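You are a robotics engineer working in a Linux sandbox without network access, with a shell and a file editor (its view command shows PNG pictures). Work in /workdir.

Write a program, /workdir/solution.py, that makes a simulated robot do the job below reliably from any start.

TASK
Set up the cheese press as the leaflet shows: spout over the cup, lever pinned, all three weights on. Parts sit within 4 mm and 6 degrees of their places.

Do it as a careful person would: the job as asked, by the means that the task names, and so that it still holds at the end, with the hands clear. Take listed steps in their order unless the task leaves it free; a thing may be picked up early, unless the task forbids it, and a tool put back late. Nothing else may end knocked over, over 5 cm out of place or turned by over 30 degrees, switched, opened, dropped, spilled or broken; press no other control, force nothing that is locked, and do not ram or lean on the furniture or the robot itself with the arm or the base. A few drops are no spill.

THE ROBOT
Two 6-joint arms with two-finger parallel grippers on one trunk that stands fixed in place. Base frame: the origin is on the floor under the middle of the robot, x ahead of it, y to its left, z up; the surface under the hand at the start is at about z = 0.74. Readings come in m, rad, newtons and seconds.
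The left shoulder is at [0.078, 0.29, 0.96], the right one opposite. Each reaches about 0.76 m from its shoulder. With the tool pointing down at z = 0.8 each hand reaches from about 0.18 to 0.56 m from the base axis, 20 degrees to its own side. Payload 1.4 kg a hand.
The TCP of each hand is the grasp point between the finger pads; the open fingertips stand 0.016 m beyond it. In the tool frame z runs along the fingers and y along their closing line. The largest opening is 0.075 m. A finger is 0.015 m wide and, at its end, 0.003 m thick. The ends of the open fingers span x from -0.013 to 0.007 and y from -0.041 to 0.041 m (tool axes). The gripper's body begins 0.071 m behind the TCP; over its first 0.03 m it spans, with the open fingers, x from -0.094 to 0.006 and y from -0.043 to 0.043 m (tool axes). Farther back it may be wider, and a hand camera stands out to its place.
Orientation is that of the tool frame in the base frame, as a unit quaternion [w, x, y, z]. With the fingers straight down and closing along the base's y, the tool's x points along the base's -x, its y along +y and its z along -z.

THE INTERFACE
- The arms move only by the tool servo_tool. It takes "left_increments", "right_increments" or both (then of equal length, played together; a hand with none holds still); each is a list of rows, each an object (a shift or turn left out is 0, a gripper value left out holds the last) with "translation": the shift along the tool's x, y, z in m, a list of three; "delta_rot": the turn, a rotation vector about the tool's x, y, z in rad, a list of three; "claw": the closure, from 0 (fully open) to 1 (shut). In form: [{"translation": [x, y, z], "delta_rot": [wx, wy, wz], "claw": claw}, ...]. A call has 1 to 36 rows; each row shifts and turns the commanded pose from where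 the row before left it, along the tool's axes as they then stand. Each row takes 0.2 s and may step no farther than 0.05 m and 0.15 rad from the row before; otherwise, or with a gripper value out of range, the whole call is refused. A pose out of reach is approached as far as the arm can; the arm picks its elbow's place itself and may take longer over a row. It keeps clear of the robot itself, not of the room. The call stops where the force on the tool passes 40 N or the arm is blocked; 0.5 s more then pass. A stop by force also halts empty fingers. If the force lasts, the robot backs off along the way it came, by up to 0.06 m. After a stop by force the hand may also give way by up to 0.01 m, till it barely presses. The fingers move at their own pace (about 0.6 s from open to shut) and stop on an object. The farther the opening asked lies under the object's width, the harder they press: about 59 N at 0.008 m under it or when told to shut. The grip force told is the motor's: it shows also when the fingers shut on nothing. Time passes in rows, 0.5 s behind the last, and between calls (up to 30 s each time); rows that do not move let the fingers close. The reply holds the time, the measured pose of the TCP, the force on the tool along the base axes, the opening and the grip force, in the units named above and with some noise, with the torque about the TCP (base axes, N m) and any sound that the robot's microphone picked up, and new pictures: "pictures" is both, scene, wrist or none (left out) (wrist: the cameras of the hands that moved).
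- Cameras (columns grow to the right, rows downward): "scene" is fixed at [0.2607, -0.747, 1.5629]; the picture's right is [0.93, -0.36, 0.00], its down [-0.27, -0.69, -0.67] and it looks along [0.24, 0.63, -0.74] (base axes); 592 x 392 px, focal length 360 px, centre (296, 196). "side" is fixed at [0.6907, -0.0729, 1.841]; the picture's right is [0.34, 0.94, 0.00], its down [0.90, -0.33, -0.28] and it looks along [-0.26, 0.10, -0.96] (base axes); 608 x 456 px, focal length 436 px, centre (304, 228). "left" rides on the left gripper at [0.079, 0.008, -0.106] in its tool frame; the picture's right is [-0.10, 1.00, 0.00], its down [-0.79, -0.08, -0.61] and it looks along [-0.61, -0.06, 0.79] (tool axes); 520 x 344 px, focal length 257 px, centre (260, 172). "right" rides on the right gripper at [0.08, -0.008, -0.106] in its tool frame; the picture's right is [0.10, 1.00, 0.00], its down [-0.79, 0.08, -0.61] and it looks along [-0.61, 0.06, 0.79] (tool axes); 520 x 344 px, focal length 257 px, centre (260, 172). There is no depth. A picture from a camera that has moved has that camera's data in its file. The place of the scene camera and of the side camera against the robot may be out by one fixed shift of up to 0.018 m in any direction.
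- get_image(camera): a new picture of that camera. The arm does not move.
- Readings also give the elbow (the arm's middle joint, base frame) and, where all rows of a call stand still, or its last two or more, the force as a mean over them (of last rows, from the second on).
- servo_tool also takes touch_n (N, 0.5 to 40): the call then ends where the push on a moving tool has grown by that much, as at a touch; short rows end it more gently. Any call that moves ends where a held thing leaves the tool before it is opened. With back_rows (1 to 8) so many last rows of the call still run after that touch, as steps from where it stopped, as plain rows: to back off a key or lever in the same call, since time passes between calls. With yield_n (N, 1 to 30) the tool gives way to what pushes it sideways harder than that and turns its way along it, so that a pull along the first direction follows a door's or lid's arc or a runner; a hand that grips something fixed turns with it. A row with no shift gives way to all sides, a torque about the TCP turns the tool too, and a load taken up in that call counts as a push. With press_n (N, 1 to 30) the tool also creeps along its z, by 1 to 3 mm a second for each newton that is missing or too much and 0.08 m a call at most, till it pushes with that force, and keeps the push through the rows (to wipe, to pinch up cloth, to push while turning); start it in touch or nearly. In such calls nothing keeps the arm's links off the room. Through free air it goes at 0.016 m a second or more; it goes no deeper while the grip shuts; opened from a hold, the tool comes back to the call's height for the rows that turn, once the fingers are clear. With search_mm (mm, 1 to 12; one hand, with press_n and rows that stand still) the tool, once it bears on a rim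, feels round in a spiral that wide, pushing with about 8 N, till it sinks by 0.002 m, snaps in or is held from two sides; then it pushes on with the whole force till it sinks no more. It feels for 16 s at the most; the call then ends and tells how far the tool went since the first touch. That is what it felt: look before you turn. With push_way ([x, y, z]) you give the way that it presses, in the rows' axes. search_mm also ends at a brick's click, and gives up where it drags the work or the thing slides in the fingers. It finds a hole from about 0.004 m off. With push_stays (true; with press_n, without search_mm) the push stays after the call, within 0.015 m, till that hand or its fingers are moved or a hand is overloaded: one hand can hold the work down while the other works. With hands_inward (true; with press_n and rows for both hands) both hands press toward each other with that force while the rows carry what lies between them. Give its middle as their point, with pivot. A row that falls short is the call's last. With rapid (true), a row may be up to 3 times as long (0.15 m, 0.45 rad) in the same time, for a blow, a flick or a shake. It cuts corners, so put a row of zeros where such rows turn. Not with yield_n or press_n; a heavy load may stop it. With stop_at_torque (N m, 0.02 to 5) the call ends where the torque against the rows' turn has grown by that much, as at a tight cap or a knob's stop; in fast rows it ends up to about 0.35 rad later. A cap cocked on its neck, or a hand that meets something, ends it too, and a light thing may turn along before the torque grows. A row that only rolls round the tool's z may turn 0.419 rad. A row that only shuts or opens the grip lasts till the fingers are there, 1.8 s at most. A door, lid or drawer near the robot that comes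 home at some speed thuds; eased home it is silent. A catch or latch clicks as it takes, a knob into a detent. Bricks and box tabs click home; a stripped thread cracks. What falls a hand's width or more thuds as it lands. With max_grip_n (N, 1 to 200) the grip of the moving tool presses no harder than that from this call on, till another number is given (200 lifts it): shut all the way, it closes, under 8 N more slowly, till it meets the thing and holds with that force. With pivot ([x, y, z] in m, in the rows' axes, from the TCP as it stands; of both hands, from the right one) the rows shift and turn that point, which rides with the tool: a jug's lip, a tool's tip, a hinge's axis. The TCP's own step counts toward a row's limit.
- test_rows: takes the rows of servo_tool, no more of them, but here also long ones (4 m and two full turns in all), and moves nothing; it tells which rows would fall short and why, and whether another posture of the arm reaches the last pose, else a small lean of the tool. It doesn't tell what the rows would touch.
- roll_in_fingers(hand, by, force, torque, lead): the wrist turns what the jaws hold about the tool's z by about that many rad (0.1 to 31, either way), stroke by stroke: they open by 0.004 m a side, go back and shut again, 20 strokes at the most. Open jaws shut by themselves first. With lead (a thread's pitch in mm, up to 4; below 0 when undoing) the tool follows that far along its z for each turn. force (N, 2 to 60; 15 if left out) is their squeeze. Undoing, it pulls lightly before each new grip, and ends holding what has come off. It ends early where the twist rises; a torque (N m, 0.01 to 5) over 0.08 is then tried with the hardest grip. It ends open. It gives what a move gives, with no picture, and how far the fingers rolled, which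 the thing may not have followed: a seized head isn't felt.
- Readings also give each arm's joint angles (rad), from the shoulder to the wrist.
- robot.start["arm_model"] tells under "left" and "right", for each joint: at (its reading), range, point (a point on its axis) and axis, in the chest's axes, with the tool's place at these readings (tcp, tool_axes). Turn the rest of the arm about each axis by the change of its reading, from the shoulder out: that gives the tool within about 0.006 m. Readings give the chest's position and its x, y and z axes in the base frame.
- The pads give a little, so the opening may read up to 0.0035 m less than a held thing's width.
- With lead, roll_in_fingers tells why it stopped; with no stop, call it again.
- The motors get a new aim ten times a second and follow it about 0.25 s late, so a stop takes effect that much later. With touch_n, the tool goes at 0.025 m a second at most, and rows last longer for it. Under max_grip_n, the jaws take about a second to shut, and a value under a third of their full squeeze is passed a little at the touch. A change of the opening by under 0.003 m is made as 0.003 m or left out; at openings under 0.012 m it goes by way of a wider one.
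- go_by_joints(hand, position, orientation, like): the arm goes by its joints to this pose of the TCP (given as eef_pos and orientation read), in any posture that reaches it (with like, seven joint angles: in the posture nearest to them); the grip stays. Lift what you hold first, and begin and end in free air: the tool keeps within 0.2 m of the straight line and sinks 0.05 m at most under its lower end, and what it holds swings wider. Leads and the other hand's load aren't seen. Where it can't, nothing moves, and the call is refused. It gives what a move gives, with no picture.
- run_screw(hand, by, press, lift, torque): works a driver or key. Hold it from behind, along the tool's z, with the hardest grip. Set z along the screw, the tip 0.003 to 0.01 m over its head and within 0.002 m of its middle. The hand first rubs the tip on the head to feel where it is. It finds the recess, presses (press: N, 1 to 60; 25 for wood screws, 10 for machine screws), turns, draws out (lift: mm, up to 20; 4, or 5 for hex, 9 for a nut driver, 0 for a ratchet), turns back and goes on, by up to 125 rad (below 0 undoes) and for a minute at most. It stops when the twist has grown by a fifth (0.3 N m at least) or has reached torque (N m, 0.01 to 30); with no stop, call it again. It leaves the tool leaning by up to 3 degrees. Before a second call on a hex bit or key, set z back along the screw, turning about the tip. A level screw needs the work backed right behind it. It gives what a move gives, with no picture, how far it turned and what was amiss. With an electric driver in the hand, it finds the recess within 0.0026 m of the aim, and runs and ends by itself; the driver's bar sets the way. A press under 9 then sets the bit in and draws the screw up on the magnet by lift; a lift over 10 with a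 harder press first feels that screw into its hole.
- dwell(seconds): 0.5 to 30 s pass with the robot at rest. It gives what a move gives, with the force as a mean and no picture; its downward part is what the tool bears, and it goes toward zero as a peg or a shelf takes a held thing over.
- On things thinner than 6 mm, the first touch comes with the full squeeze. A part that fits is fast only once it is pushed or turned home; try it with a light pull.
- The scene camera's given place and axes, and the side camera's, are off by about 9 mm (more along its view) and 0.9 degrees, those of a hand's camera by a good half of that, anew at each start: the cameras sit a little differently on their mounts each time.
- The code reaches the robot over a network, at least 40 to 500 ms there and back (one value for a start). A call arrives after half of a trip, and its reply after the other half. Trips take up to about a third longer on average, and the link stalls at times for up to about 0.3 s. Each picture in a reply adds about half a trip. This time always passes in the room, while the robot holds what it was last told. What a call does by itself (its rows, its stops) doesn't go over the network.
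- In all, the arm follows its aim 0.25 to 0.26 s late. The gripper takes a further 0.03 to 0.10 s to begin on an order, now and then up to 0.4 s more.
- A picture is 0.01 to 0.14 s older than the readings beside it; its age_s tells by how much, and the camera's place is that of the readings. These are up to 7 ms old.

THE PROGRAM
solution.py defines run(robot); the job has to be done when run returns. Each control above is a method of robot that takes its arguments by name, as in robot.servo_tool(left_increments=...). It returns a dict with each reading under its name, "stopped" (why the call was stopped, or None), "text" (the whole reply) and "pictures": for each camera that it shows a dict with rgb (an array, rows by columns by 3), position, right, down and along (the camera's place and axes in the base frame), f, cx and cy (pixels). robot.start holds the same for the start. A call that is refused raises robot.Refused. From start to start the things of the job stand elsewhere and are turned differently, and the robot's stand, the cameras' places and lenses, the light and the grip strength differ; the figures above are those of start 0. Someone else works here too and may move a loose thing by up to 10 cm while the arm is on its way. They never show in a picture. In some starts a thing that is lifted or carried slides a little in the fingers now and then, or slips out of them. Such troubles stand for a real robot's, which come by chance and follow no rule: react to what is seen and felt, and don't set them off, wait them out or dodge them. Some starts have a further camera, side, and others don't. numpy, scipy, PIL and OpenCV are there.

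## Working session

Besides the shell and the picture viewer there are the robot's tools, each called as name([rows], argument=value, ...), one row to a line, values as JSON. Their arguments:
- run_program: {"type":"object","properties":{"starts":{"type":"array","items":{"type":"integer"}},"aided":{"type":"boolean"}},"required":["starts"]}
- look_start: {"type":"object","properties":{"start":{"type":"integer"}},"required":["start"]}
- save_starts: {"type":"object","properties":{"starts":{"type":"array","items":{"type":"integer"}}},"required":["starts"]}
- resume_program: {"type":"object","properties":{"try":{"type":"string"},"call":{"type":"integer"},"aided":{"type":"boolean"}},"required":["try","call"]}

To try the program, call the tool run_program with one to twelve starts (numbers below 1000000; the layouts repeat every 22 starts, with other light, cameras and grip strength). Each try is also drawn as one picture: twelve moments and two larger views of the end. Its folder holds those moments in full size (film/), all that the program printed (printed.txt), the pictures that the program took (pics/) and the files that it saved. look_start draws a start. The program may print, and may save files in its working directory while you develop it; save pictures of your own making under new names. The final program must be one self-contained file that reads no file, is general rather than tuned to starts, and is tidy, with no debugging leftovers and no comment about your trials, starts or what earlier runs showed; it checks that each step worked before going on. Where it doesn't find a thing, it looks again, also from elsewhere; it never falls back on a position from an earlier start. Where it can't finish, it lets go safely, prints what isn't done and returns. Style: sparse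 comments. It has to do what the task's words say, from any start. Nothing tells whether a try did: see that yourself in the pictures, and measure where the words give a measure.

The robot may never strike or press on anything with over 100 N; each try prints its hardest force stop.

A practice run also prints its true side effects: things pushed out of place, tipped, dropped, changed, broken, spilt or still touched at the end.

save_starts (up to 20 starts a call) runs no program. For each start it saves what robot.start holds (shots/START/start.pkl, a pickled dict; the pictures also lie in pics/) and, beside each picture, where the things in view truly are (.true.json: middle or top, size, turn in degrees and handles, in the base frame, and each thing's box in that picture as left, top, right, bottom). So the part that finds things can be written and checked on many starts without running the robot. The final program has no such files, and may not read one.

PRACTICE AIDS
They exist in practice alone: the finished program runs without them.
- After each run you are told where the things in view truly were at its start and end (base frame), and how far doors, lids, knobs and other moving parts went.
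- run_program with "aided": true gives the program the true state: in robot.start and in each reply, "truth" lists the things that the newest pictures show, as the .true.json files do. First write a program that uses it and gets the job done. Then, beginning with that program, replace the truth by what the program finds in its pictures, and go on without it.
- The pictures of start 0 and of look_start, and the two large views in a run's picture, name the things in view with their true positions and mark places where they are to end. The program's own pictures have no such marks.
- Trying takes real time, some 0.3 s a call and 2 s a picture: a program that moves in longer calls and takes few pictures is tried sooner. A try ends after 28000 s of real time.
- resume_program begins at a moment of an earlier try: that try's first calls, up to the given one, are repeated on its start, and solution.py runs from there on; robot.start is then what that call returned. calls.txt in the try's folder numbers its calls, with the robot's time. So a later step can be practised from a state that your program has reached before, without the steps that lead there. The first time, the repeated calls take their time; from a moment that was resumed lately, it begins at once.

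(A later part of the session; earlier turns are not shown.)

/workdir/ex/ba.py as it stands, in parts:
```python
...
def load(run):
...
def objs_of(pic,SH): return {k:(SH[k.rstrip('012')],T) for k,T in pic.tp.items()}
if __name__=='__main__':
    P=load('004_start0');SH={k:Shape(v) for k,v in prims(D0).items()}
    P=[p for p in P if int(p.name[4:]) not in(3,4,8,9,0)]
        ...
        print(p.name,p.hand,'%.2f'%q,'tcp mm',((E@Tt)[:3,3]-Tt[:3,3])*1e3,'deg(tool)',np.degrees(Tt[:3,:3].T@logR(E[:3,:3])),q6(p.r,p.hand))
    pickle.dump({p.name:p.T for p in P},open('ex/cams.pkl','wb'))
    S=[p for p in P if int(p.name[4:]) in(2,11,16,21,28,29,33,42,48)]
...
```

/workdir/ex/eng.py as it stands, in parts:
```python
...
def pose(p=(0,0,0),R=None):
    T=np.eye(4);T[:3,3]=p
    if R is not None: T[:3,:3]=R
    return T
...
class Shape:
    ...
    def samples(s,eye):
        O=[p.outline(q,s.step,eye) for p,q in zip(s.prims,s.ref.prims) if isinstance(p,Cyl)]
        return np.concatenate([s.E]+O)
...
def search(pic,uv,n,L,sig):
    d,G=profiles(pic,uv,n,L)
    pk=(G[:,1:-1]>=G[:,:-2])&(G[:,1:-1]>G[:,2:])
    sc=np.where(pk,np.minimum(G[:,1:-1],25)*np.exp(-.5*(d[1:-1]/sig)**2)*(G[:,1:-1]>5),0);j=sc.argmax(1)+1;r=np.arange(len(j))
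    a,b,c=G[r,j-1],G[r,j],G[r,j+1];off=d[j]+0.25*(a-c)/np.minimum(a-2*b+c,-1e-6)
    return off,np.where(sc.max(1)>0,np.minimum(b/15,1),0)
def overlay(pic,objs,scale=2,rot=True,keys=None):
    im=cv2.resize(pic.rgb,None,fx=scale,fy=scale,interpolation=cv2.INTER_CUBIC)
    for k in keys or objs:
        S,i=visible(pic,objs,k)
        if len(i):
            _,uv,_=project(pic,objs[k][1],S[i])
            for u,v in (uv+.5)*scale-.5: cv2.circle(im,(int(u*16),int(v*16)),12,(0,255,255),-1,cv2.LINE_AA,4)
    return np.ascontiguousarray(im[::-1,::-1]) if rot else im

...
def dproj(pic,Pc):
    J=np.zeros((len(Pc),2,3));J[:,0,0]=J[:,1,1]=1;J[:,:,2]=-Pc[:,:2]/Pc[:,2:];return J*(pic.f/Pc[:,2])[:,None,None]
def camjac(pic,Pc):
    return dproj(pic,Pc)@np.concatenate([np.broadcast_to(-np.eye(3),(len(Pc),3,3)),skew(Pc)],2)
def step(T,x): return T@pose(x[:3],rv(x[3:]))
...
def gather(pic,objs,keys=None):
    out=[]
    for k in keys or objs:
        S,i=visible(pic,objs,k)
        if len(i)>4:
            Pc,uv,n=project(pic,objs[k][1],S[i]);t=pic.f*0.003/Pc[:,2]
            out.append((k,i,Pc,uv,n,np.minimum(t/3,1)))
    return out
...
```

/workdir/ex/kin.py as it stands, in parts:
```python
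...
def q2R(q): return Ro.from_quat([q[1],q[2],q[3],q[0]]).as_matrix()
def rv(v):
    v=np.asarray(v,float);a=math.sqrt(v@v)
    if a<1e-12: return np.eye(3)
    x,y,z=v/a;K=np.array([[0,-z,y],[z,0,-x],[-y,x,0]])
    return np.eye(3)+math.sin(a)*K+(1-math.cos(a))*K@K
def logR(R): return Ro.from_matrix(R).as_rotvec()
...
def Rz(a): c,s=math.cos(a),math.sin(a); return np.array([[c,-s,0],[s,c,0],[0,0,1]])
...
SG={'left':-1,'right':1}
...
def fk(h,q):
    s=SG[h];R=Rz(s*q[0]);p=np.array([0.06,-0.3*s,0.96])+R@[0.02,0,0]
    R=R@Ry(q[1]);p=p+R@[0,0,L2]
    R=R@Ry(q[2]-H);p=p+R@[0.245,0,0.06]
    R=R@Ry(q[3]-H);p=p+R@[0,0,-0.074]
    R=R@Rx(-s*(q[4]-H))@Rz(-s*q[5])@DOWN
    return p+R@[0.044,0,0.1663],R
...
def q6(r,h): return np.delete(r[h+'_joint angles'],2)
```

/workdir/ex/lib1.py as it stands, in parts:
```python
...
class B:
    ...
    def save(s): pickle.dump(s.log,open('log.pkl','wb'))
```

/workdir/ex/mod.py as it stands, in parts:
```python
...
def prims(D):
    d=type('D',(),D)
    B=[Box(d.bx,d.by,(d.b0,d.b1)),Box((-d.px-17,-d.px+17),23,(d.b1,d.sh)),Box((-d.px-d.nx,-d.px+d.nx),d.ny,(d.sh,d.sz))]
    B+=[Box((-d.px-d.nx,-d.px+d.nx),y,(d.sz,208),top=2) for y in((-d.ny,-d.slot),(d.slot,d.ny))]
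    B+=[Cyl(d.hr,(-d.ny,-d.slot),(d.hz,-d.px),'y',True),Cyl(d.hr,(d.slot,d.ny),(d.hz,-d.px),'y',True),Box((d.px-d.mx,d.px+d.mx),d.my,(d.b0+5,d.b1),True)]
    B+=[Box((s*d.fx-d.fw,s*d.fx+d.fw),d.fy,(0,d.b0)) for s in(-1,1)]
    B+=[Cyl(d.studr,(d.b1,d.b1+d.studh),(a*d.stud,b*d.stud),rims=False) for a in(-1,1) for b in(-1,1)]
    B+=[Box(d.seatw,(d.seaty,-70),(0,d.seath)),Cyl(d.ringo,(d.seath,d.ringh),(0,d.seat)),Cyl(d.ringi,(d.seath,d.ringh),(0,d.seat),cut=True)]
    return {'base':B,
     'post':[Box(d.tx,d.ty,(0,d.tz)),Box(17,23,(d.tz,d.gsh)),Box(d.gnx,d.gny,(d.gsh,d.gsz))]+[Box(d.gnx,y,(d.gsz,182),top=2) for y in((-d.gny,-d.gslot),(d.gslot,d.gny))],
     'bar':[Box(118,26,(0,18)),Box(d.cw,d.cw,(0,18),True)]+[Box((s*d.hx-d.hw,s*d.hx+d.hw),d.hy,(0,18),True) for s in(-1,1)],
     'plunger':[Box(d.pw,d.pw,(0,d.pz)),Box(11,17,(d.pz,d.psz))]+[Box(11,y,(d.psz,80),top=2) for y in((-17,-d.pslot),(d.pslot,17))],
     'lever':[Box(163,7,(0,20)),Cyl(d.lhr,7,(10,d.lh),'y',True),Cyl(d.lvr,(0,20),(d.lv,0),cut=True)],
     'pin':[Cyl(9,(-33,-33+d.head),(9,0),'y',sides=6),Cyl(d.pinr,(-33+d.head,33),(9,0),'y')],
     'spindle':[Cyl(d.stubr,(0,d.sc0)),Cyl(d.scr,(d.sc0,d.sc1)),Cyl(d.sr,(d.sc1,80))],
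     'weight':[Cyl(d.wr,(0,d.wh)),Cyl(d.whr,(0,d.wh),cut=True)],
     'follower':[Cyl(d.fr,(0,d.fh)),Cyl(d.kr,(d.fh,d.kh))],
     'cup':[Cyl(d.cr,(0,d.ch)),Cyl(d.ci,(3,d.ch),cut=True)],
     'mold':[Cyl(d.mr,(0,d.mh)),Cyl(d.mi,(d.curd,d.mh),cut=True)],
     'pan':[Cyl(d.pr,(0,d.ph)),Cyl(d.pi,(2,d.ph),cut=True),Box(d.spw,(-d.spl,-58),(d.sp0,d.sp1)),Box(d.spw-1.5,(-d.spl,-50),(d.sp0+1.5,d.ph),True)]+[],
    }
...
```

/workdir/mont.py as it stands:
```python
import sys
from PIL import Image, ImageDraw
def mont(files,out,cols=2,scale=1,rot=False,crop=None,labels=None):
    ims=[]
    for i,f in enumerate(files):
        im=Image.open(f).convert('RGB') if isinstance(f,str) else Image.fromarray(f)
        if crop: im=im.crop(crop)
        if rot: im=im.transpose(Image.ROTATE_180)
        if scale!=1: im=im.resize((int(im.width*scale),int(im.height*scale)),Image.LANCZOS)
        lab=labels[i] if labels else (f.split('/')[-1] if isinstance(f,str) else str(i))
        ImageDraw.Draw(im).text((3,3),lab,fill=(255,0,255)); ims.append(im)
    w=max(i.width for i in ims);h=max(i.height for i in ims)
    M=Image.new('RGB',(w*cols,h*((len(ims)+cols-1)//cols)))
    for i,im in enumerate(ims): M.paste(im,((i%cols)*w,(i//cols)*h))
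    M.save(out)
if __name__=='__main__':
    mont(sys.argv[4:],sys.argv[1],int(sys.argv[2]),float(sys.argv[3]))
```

View /workdir/v/a.png

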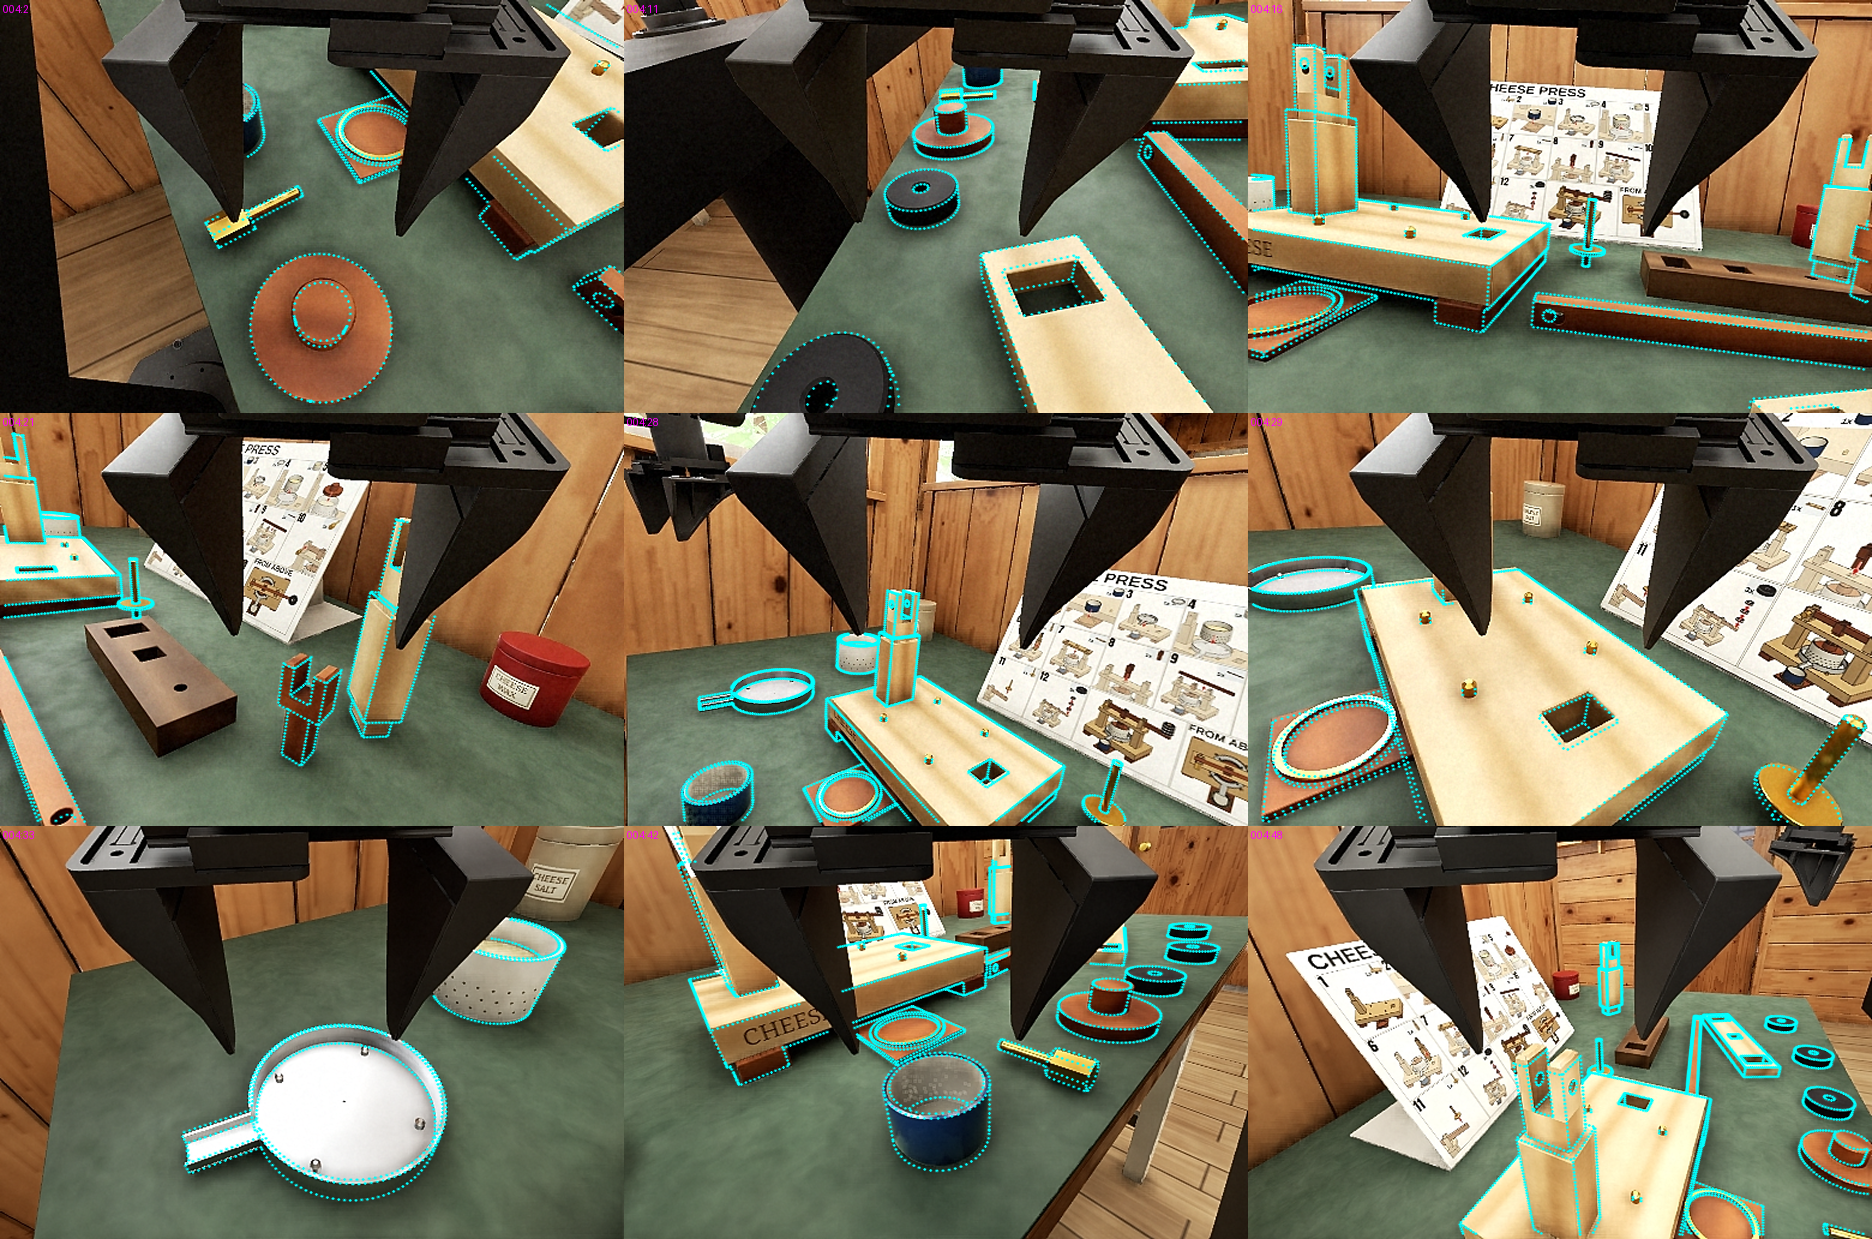

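```bash
cd /workdir; cat > ex/ba2.py <<'E'
exec(open('/workdir/ex/ba.py').read().split("if __name__")[0])
P=load('004_start0');C=pickle.load(open('ex/cams.pkl','rb'));P=[p for p in P if p.name in C]
for p in P: p.T=C[p.name]
D=dict(D0);D.update(json.load(open('ex/D.json')) if os.path.exists('ex/D.json') else {})
for a in sys.argv[1:]:
    k,v=a.split('=');D[k]=float(v)
K=list(D);Dp=dict(D)
# one pose correction for each resting place of a thing
place={}
for p in P:
    p.pl={k:place.setdefault((k.rstrip('012'),)+tuple(np.round(T[:2].ravel(),4)),len(place)) for k,T in p.tp.items()}
    p.tp0={k:T.copy() for k,T in p.tp.items()}
X=np.zeros((len(place),3));nK=len(K);nP=3*len(place);n=nK+nP+6*len(P)
for L in(7,5,4,3,3,2,2):
    SH={k:Shape(v) for k,v in prims(D).items()};dS={}
    for j,k in enumerate(K):
        D2=dict(D);D2[k]+=0.01
        for o,v in prims(D2).items():
            if any(np.abs(a.d-b.d).max()>1e-9 for a,b in zip(v,SH[o].prims)): dS.setdefault(o,[]).append((j,Shape(v,SH[o])))
    rows=[]
    for ip,p in enumerate(P):
        for k in p.tp:
            x=X[p.pl[k]];p.tp[k]=p.tp0[k]@pose([x[0],x[1],0],Rz(x[2]))
        objs=objs_of(p,SH)
        for k,i,Pc,uv,nn,w in gather(p,objs):
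            off,c=search(p,uv,nn,L,L*.7);sh,T=objs[k];eye=app(inv(T),p.T[:3,3]);S=sh.samples(eye)[i]
            J=np.zeros((len(i),n),np.float32);J[:,nK+nP+6*ip:][:,:6]=(nn[:,None]@camjac(p,Pc))[:,0]
            g=(nn[:,None]@dproj(p,Pc))[:,0]@(inv(p.T)@T)[:3,:3]
            J[:,nK+3*p.pl[k]:][:,:3]=np.c_[g[:,:2],g[:,1]*S[:,0]-g[:,0]*S[:,1]]
            for j,s2 in dS.get(k.rstrip('012'),[]): J[:,j]=(g*(s2.samples(eye)[i,:3]-S[:,:3])).sum(1)/0.01
            rows.append((J,off,w*c))
    J,off,w=[np.concatenate([r[j] for r in rows]) for j in range(3)]
    from scipy import sparse
    J=sparse.csr_matrix(J).astype(float)
    pri=np.r_[np.full(nK,1/4.**2),np.tile([1/.0004**2,1/.0004**2,1/.006**2],len(place)),np.tile([1e3]*3+[100]*3,len(P))];x0=np.r_[[Dp[k]-D[k] for k in K],-X.ravel(),np.zeros(6*len(P))]
    for k in('bx',): pri[K.index(k)]=25
    x=np.zeros(n)
    for it in range(6):
        W=w/(1+((off-J@x)/(L*(.6 if it<2 else .3)))**2)**2;H=(J.T@J.multiply(W[:,None])).toarray()+np.diag(pri);x=np.linalg.solve(H,J.T@(W*off)+pri*x0)
    for j,k in enumerate(K): D[k]+=x[j]
    X+=x[nK:nK+nP].reshape(-1,3)
    for ip,p in enumerate(P): p.T=step(p.T,x[nK+nP+6*ip:][:6])
    print(L,(w*(np.abs(off-J@x)<.7)).sum()/w.sum())
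sd=np.sqrt(np.diag(np.linalg.inv(H)))
print(', '.join(f'{k}={D[k]:.1f}({sd[j]:.1f})' for j,k in enumerate(K)))
json.dump(D,open('ex/D.json','w'));pickle.dump({p.name:p.T for p in P},open('ex/cams.pkl','wb'))
SH={k:Shape(v) for k,v in prims(D).items()}
pickle.dump({p.name:overlay(p,objs_of(p,SH),3) for p in P},open('/tmp/ov.pkl','wb'))
E
cat > ex/crops.py <<'E'
import pickle,sys
from PIL import Image
O=pickle.load(open('/tmp/ov.pkl','rb'));M=Image.new('RGB',(1800,1200))
for j,a in enumerate(sys.argv[1:]):
    n,u,v=a.split(',');u=int(u)*3;v=int(v)*3
    M.paste(Image.fromarray(O[n]).crop((u-225,v-200,u+225,v+200)),(j%4*450,j//4*400))
M.save('v/a.png')
E
time python3 ex/ba2.py b0=15 sh=140 mx=11.5 my=17.5 hw=12 ph=17 seat=-113; python3 ex/crops.py 004:6,100,250 004:29,270,240 004:29,75,265 004:11,365,250 004:21,262,245 004:24,262,240 004:21,330,220 004:16,70,110 004:33,210,250 004:35,250,260 004:37,258,245 004:42,262,235
```

```text
7 0.7002273396315228
5 0.7757349527544258
4 0.8107556940013441
3 0.8023980204716047
3 0.8318166827362431
2 0.822892294984591
2 0.8471218271126837
bx=135.0(0.1), by=80.1(0.1), b0=18.2(0.1), b1=47.3(0.1), px=90.1(0.1), sh=139.6(0.1), nx=11.0(0.1), ny=17.0(0.1), slot=7.4(0.1), sz=165.8(0.2), hz=186.9(0.2), hr=4.3(0.1), mx=11.8(0.1), my=17.7(0.1), fx=112.1(0.1), fw=17.5(0.1), fy=84.6(0.1), stud=46.2(0.1), studr=3.9(0.1), studh=7.0(4.0), seat=-113.0(0.2), seatw=35.8(0.0), seaty=-148.0(0.1), seath=5.4(0.1), ringo=31.2(0.2), ringi=28.5(4.0), ringh=6.0(4.0), tx=10.6(0.2), ty=16.9(0.2), tz=23.2(0.2), gsh=114.5(0.2), gsz=146.4(0.3), gslot=7.4(0.1), gnx=11.2(0.1), gny=17.1(0.1), hx=90.1(0.1), hw=11.8(0.1), hy=17.9(0.1), cw=10.7(0.1), pw=10.0(0.1), pz=43.9(0.3), psz=53.7(0.3), pslot=7.5(0.1), lh=-152.4(0.8), lv=150.1(0.8), lhr=9.0(0.5), lvr=1.5(0.5), head=24.2(0.1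), pinr=3.8(0.1), sr=4.3(0.1), stubr=3.8(0.2), sc0=20.6(0.3), sc1=21.0(0.2), scr=19.5(0.2), wr=25.9(0.0), wh=14.3(0.1), whr=6.5(0.1), fr=38.1(0.0), fh=11.8(0.1), kr=15.9(0.0), kh=33.2(0.1), cr=25.3(0.1), ci=24.3(0.1), ch=33.7(0.1), mr=44.3(0.1), mi=41.3(0.1), mh=58.8(0.1), curd=35.4(0.2), pr=59.1(0.1), pi=58.9(0.1), ph=17.6(0.1), spw=10.0(0.1), sp0=2.7(0.2), sp1=12.4(0.2), pst=35.0(4.0), spl=100.4(0.2)
real	0m17.089s
user	0m15.445s
sys	0m0.913s
```

View /workdir/v/a.png

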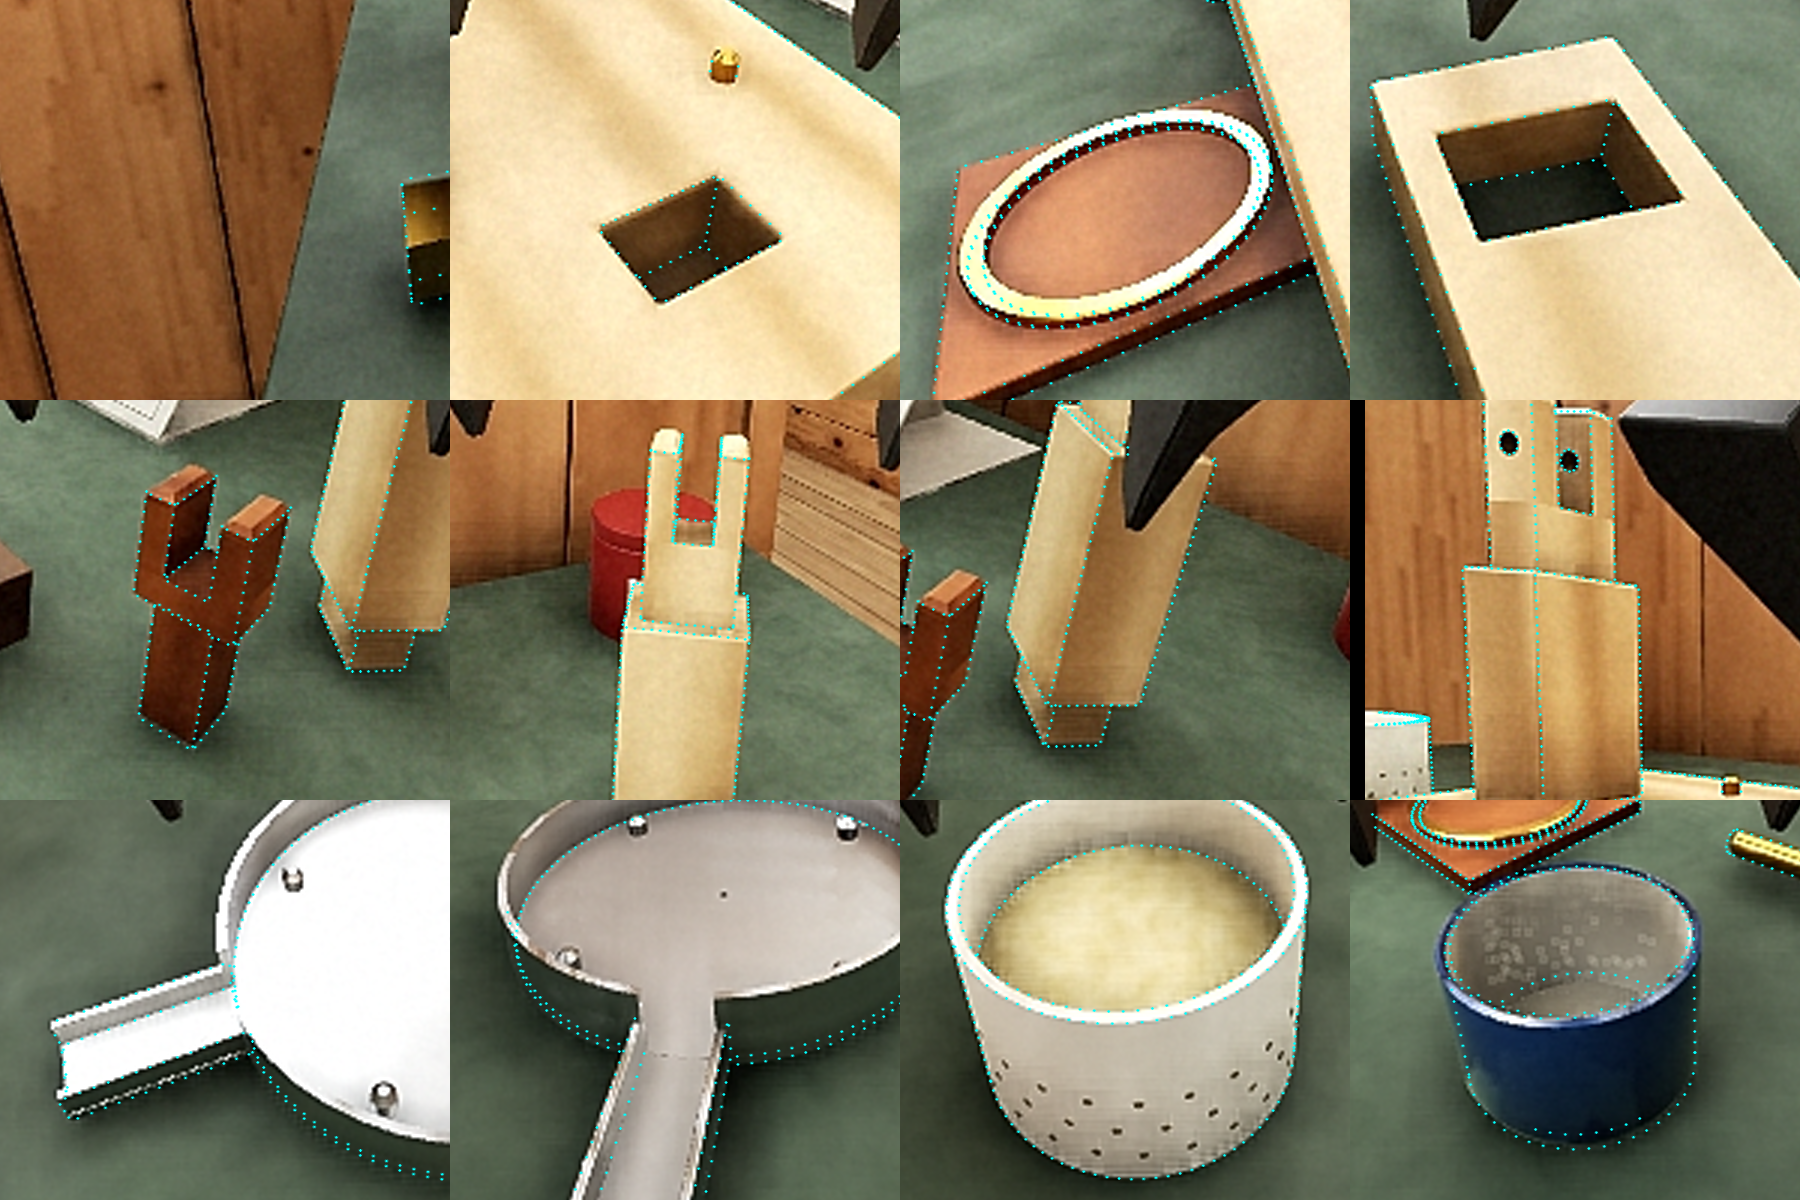

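```bash
cd /workdir; python3 - <<'E'
s=open('ex/mod.py').read()
s=s.replace("Cyl(9,(-33,-33+d.head),(9,0),'y',sides=6)","Cyl(9,(-33,-33+d.head),(9,0),'y',sides=6,phase=0)")
s=s.replace("Cyl(d.pr,(0,d.ph)),Cyl(d.pi,(2,d.ph),cut=True),Box(d.spw,(-d.spl,-58),(d.sp0,d.sp1)),Box(d.spw-1.5,(-d.spl,-50),(d.sp0+1.5,d.ph),True)]+[]",
"Cyl(d.pr,(0,d.ph)),Cyl(d.pi,(d.pf,d.ph),cut=True),Box(d.spw,(-d.spl,-58),(d.sp0,d.sp1)),Box(d.spw-1.5,(-d.spl,-50),(d.pf,d.ph),True)]+[Cyl(d.pstr,(d.pf,d.psth),(a*d.pst,b*d.pst),rims=False) for a in(-1,1) for b in(-1,1)]")
s=s.replace("pst=35,","pst=35,pf=3,pstr=3,psth=9,").replace("Cyl(d.cr,(0,d.ch)),Cyl(d.ci,(3,d.ch),cut=True)","Cyl(d.cr,(d.c0,d.ch)),Cyl(d.ci,(d.cf,d.ch),cut=True)").replace("cr=27,","cr=27,c0=0,cf=4,")
open('ex/mod.py','w').write(s)
E
python3 ex/ba2.py pr=60 pi=58 ph=20 sp0=0.5 ringo=32 ringi=27.7 ringh=9 seath=5.4 cr=27 ci=24.5 lhr=4.4 lvr=4.6 lh=-152 sc0=19 sc1=22 sr=5 | tail -2;  python3 ex/crops.py 004:6,190,255 004:5,220,290 004:42,365,200 004:15,270,260 004:21,50,320 004:22,130,320 004:29,460,280 004:19,270,260 004:33,210,250 004:32,270,260 004:8,385,260 004:41,262,240
```

```text
2 0.8595301806067321
bx=135.0(0.1), by=80.1(0.1), b0=18.2(0.1), b1=47.3(0.1), px=90.0(0.1), sh=139.7(0.1), nx=11.0(0.1), ny=17.0(0.1), slot=7.5(0.1), sz=165.7(0.2), hz=186.9(0.2), hr=4.3(0.1), mx=11.8(0.1), my=17.7(0.1), fx=112.1(0.1), fw=17.5(0.1), fy=84.7(0.1), stud=46.2(0.1), studr=3.9(0.1), studh=7.0(4.0), seat=-113.2(0.1), seatw=35.9(0.0), seaty=-148.0(0.1), seath=5.5(0.1), ringo=31.5(0.0), ringi=27.3(0.0), ringh=9.7(0.1), tx=10.6(0.2), ty=16.9(0.2), tz=23.2(0.2), gsh=114.5(0.2), gsz=146.4(0.3), gslot=7.4(0.1), gnx=11.2(0.1), gny=17.1(0.1), hx=90.1(0.1), hw=11.8(0.1), hy=17.9(0.1), cw=10.7(0.1), pw=10.0(0.1), pz=43.9(0.3), psz=53.7(0.3), pslot=7.5(0.1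), lh=-155.7(0.4), lv=155.0(0.6), lhr=11.4(0.2), lvr=7.4(0.5), head=24.3(0.1), pinr=3.6(0.1), sr=4.3(0.1), stubr=3.8(0.2), sc0=20.6(0.3), sc1=21.0(0.2), scr=19.5(0.2), wr=25.9(0.0), wh=14.3(0.1), whr=6.5(0.1), fr=38.1(0.0), fh=11.8(0.1), kr=15.9(0.0), kh=33.2(0.1), cr=25.6(0.1), c0=1.3(0.2), cf=4.9(0.3), ci=25.1(0.1), ch=33.4(0.1), mr=44.3(0.1), mi=41.3(0.1), mh=58.8(0.1), curd=35.4(0.2), pr=60.3(0.1), pi=58.0(0.1), ph=19.1(0.1), spw=10.0(0.1), sp0=1.9(0.3), sp1=11.0(0.2), pst=34.2(0.1), pf=2.9(0.2), pstr=3.0(0.1), psth=9.0(4.0), spl=100.3(0.1)Traceback (most recent call last):
  File "/workdir/ex/crops.py", line 6, in <module>
    M.paste(Image.fromarray(O[n]).crop((u-225,v-200,u+225,v+200)),(j%4*450,j//4*400))
                            ~^^^
KeyError: '004:8'
```

View /workdir/v/a.png

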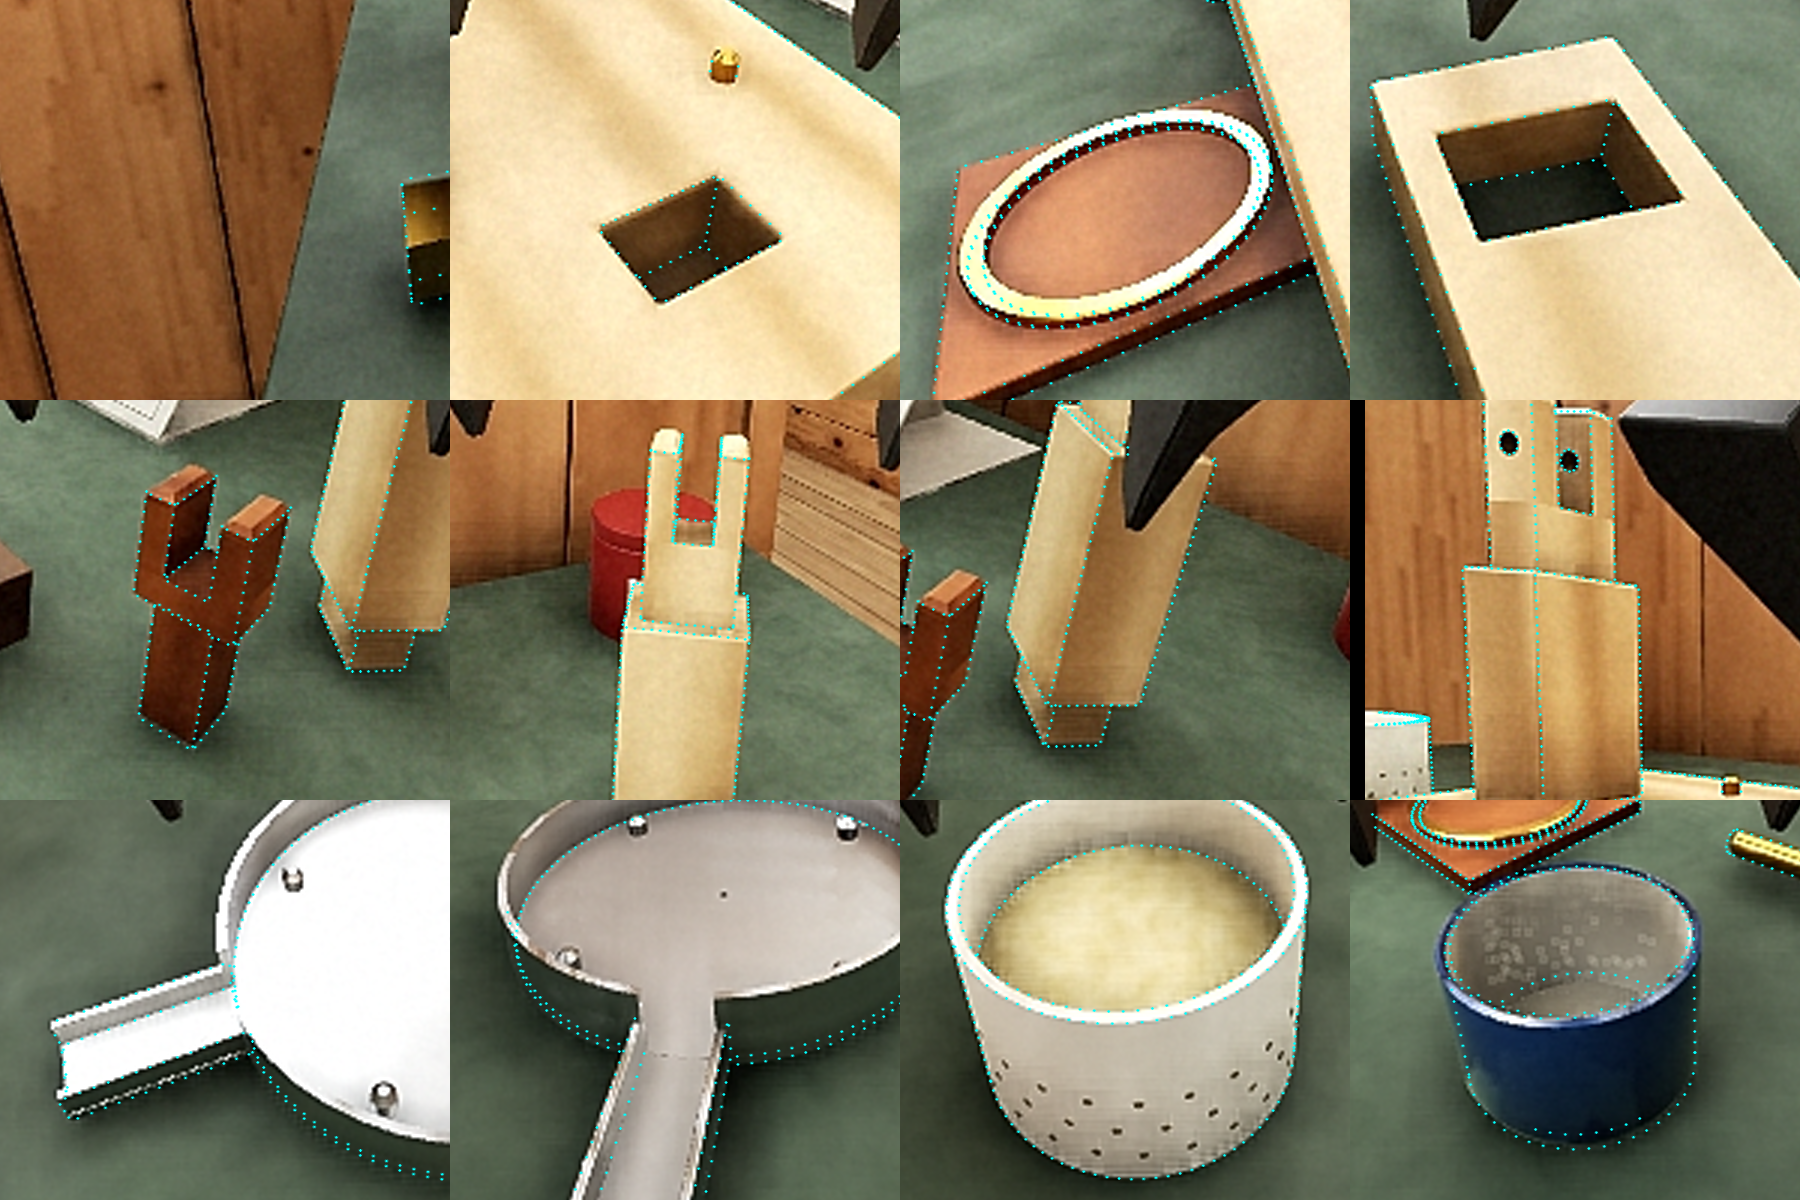

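```bash
cd /workdir; sed -i 's/for L in(7,5,4,3,3,2,2)/for L in(2.5,2,2,1.5,1.5)/' ex/ba2.py; sed -i 's/int(v\*16)),12,(0,255,255)/int(v*16)),18,(0,255,255)/' ex/eng.py; python3 ex/ba2.py cr=27 ci=24.5 lhr=4.4 lvr=4.6 lh=-150 lv=150 sc0=19 sc1=22 sr=5 | tail -1 | tr ',' '\n' | grep -E "lh|lv|sc|sr|stub|c[rifh0]|pin|head" | tr '\n' ' ';  python3 ex/crops.py 004:6,215,255 004:5,220,290 004:42,365,200 004:15,270,260 004:21,50,320 004:22,130,320 004:29,460,280 004:19,270,260 004:33,210,250 004:32,270,260 004:12,200,290 004:41,262,240
```

```text
 lh=-146.0(0.4)  lv=147.6(1.8)  lhr=3.9(0.3)  lvr=5.0(0.9)  head=24.3(0.1)  pinr=3.6(0.1)  sr=4.3(0.1)  stubr=3.8(0.2)  sc0=20.7(0.3)  sc1=21.1(0.3)  scr=19.4(0.2)  cr=27.0(0.1)  c0=2.1(0.3)  cf=5.2(0.4)  ci=25.1(0.1)  ch=33.7(0.1) 
```

View /workdir/v/a.png

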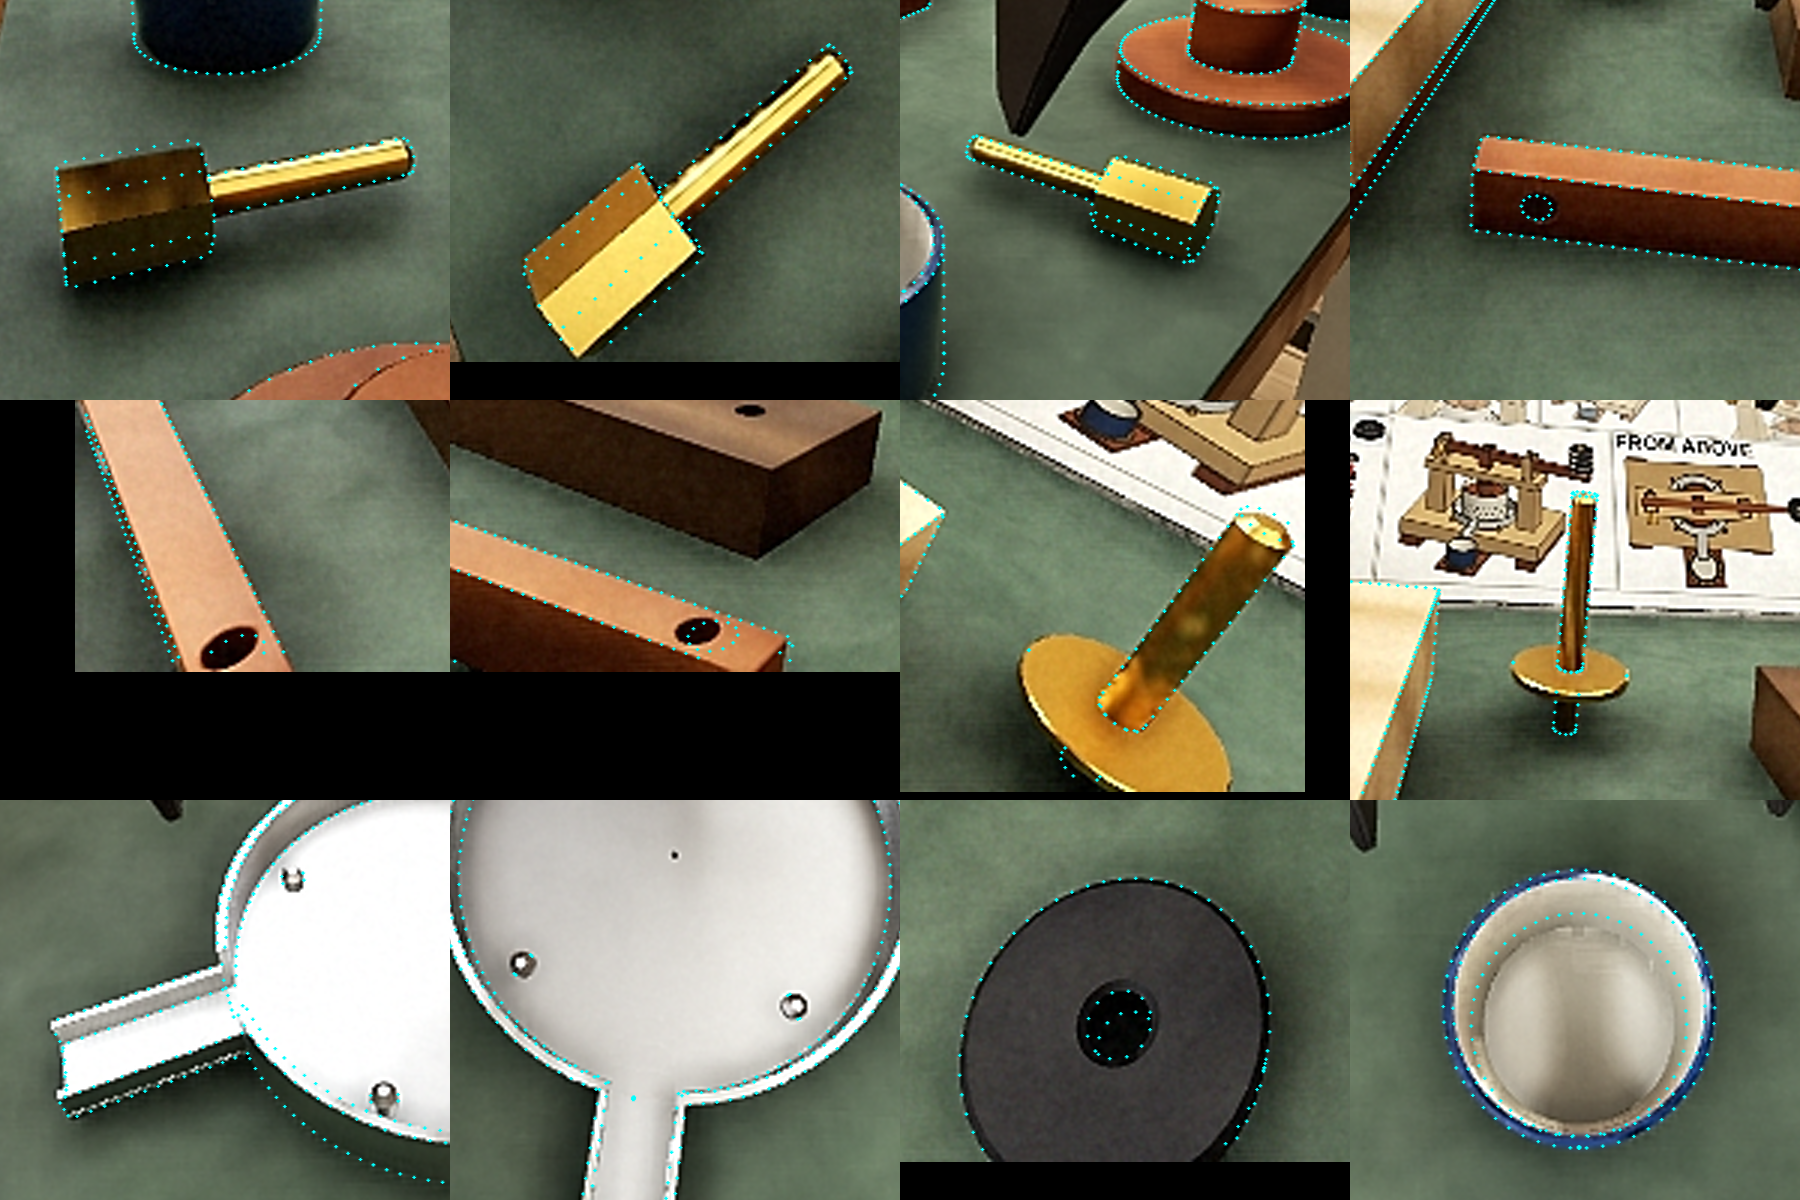

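```bash
cd /workdir; cat > ex/err.py <<'E'
for f in('kin','eng'): exec(open(f'/workdir/ex/{f}.py').read())
import pickle
from scipy.optimize import least_squares
np.set_printoptions(precision=2,suppress=True,linewidth=170)
L=pickle.load(open('runs/004_start0/log.pkl','rb'));C=pickle.load(open('ex/cams.pkl','rb'))
data={h:[] for h in SG}
for n,T in C.items():
    r=L[int(n[4:])][1];(h,p),=r['pictures'].items();Tt=pose(r[h+'_eef_pos'],q2R(r[h+'_orientation']))
    data[h].append((q6(r,h),Tt,Pic(p).T0,T))
def ev(model,n,h,show=False):
    def res(x):
        out=[]
        for q,Tt,T0,T in data[h]:
            M=model(x[6:],h,q,Tt);E=inv(step(M@inv(Tt)@T0,x[:6]))@T
            out.append(np.r_[E[:3,3]*1e3,np.degrees(logR(E[:3,:3]))*3])
        return np.r_[np.ravel(out),x[:3]/.005,x[3:6]/.01,x[6:]/.1]
    s=least_squares(res,np.zeros(n+6),loss='soft_l1');r=s.fun[:-n-6].reshape(-1,6)
    print(h,model.__name__,'rms mm',np.sqrt((r[:,:3]**2).mean(0)),'deg',np.sqrt((r[:,3:]**2).mean(0))/3,'cam',s.x[:3]*1e3,np.degrees(s.x[3:6]),'\n   x',np.degrees(s.x[6:]))
    if show: print(np.c_[r[:,:3],r[:,3:]/3])
def offs(x,h,q,Tt): return pose(*fk(h,q+x))
def offs_tool(x,h,q,Tt): return step(pose(*fk(h,q+x[:6])),x[6:])
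def basetool(x,h,q,Tt): return step(pose(Tt[:3,3]+x[:3],rv(x[3:6])@Tt[:3,:3]),x[6:])
def offs_base(x,h,q,Tt):
    T=pose(*fk(h,q+x[:6]));return step(pose(T[:3,3]+x[6:9],rv(x[9:12])@T[:3,:3]),x[12:])
def lin(x,h,q,Tt): return step(pose(*fk(h,q+x[:6]+x[6:12]*(q-[0,.5,1.6,.5,1.57,0]))),x[12:])
for h in SG:
    ev(offs,6,h);ev(offs_tool,12,h);ev(basetool,12,h);ev(offs_base,18,h,True);ev(lin,18,h)
E
python3 ex/err.py
```

```text
left offs rms mm [0.84 1.6  1.71] deg [0.31 0.32 0.32] cam [-0.27 -6.83 -5.15] [0.18 0.02 0.02] 
   x [ 0.8  -0.48  0.98 -1.19  1.86 -0.66]
left offs_tool rms mm [0.85 1.6  1.71] deg [0.31 0.32 0.32] cam [-0.    0.09 -0.04] [0.01 0.   0.  ] 
   x [ 0.8  -0.48  0.97 -1.19  1.85 -0.33  0.52  0.06  0.03 -0.05  0.19  0.33]
left basetool rms mm [1.09 1.64 1.65] deg [0.72 0.35 0.31] cam [ 0.03 -0.1   0.06] [0.   0.   0.01] 
   x [-0.09 -0.11 -0.07  0.67 -1.02 -0.29  0.44  0.21  0.03 -0.7   0.28  0.9 ]
left offs_base rms mm [0.78 1.04 1.33] deg [0.28 0.22 0.17] cam [-0.03 -0.01  0.09] [ 0.01 -0.01 -0.  ] 
   x [ 0.55  0.03 -0.03 -0.31  2.18 -0.51 -0.15 -0.21 -0.06 -0.4  -0.66  0.25  0.51  0.13  0.03  0.31  0.46  0.7 ]
[[ 0.24 -0.58  2.34 -0.54 -0.08 -0.25]
 [-1.09 -1.22 -0.57 -0.03 -0.23  0.13]
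 [-0.34 -1.25 -0.25 -0.3   0.33 -0.27]
 [-0.69 -0.36 -0.36  0.03 -0.25 -0.24]
 [ 0.62  0.3   0.64  0.25 -0.31 -0.11]
 [-0.57  0.93 -0.58  0.5   0.25 -0.28]
 [ 0.53  0.04  1.9  -0.38  0.35 -0.03]
 [ 1.14 -0.3   0.28 -0.01  0.05  0.06]
 [-0.87 -0.08  1.61 -0.34  0.31  0.18]
 [ 0.2   0.34 -0.13  0.13  0.03  0.16]
 [-0.15  0.69 -0.62  0.14 -0.26  0.13]
 [ 1.96  3.42  3.55  0.53 -0.18  0.13]
 [-0.64  0.48 -0.82 -0.    0.07  0.01]
 [ 0.6  -0.18 -1.15  0.01  0.03 -0.1 ]
 [-0.16 -0.16 -0.44 -0.01  0.11  0.21]
 [ 0.04 -0.2  -0.42  0.01 -0.13  0.15]]
left lin rms mm [0.71 1.26 1.48] deg [0.25 0.36 0.3 ] cam [ 0.01  0.1  -0.01] [0.01 0.   0.  ] 
   x [ 0.77 -0.61  0.75 -0.63  1.82 -0.33  0.28  0.4  -0.16 -0.79 -0.13 -0.25  0.56  0.07  0.13 -0.07  0.25  0.32]
right offs rms mm [4.33 4.21 4.7 ] deg [0.39 0.25 0.3 ] cam [ 6.77 -1.38 -9.22] [-0.32 -0.21 -0.34] 
   x [ 1.21 -1.76  3.78 -6.24  1.63 -1.84]
right offs_tool rms mm [4.34 4.22 4.68] deg [0.38 0.25 0.29] cam [-0.    0.   -0.17] [-0.01 -0.01 -0.  ] 
   x [ 1.19 -1.73  3.74 -6.21  1.61 -1.    0.39  0.29 -0.39  0.35 -0.37 -1.01]
right basetool rms mm [4.87 2.99 3.1 ] deg [1.49 0.5  1.18] cam [-0.1  -0.11  0.04] [-0.02  0.02 -0.04] 
   x [-0.68  0.3  -0.08  0.46 -2.42 -0.34 -0.35 -0.11 -0.15  0.9  -2.15 -3.33]
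right offs_base rms mm [1.06 1.01 0.78] deg [0.34 0.22 0.14] cam [ 0.04 -0.13 -0.01] [ 0.    0.01 -0.02] 
   x [ 0.39 -0.02  0.4  -4.02  1.85 -1.62 -0.91  0.27  0.15  0.43 -0.44  0.04  0.29  0.03 -0.07  0.05 -0.34 -1.13]
[[-0.94 -1.78  1.01 -0.17 -0.15  0.21]
 [-1.4  -1.7   0.59  0.11 -0.18  0.09]
 [-1.69 -0.09 -0.67  0.22 -0.07  0.24]
 [ 1.52 -0.66  1.23 -0.94  0.13 -0.11]
 [-0.09 -0.67  0.79 -0.68 -0.41 -0.09]
 [-1.41  0.   -0.7   0.   -0.32 -0.27]
 [ 1.94 -0.25 -0.28 -0.48  0.3   0.21]
 [-0.32  0.64  0.67 -0.39 -0.27 -0.04]
 [ 0.4   0.06 -0.22 -0.18 -0.21 -0.1 ]
 [-0.27  0.53 -0.18  0.13  0.01  0.05]
 [-0.58  0.89  0.45  0.11  0.18 -0.09]
 [ 1.67 -0.55 -1.21 -0.08 -0.   -0.13]
 [-0.04  1.62 -0.31  0.13  0.39 -0.18]
 [ 0.7  -1.47  0.92 -0.01  0.16  0.21]
 [ 0.94  1.2   0.53  0.24 -0.04 -0.02]
 [-1.08  1.44 -0.38  0.45  0.21 -0.02]
 [ 0.92 -0.87  0.05  0.18  0.26  0.14]
 [-0.45  1.14 -1.09  0.17 -0.08  0.04]
 [ 0.81  0.22 -1.52  0.15  0.08 -0.1 ]]
right lin rms mm [2.68 2.72 3.42] deg [0.34 0.63 0.31] cam [ 0.06  0.01 -0.13] [-0.   -0.01 -0.  ] 
   x [ 0.65 -2.87  3.82 -4.82  1.58 -1.03  1.35  0.74 -0.92 -1.45  0.18  0.05  0.47  0.25 -0.07  0.35 -0.42 -1.05]
```

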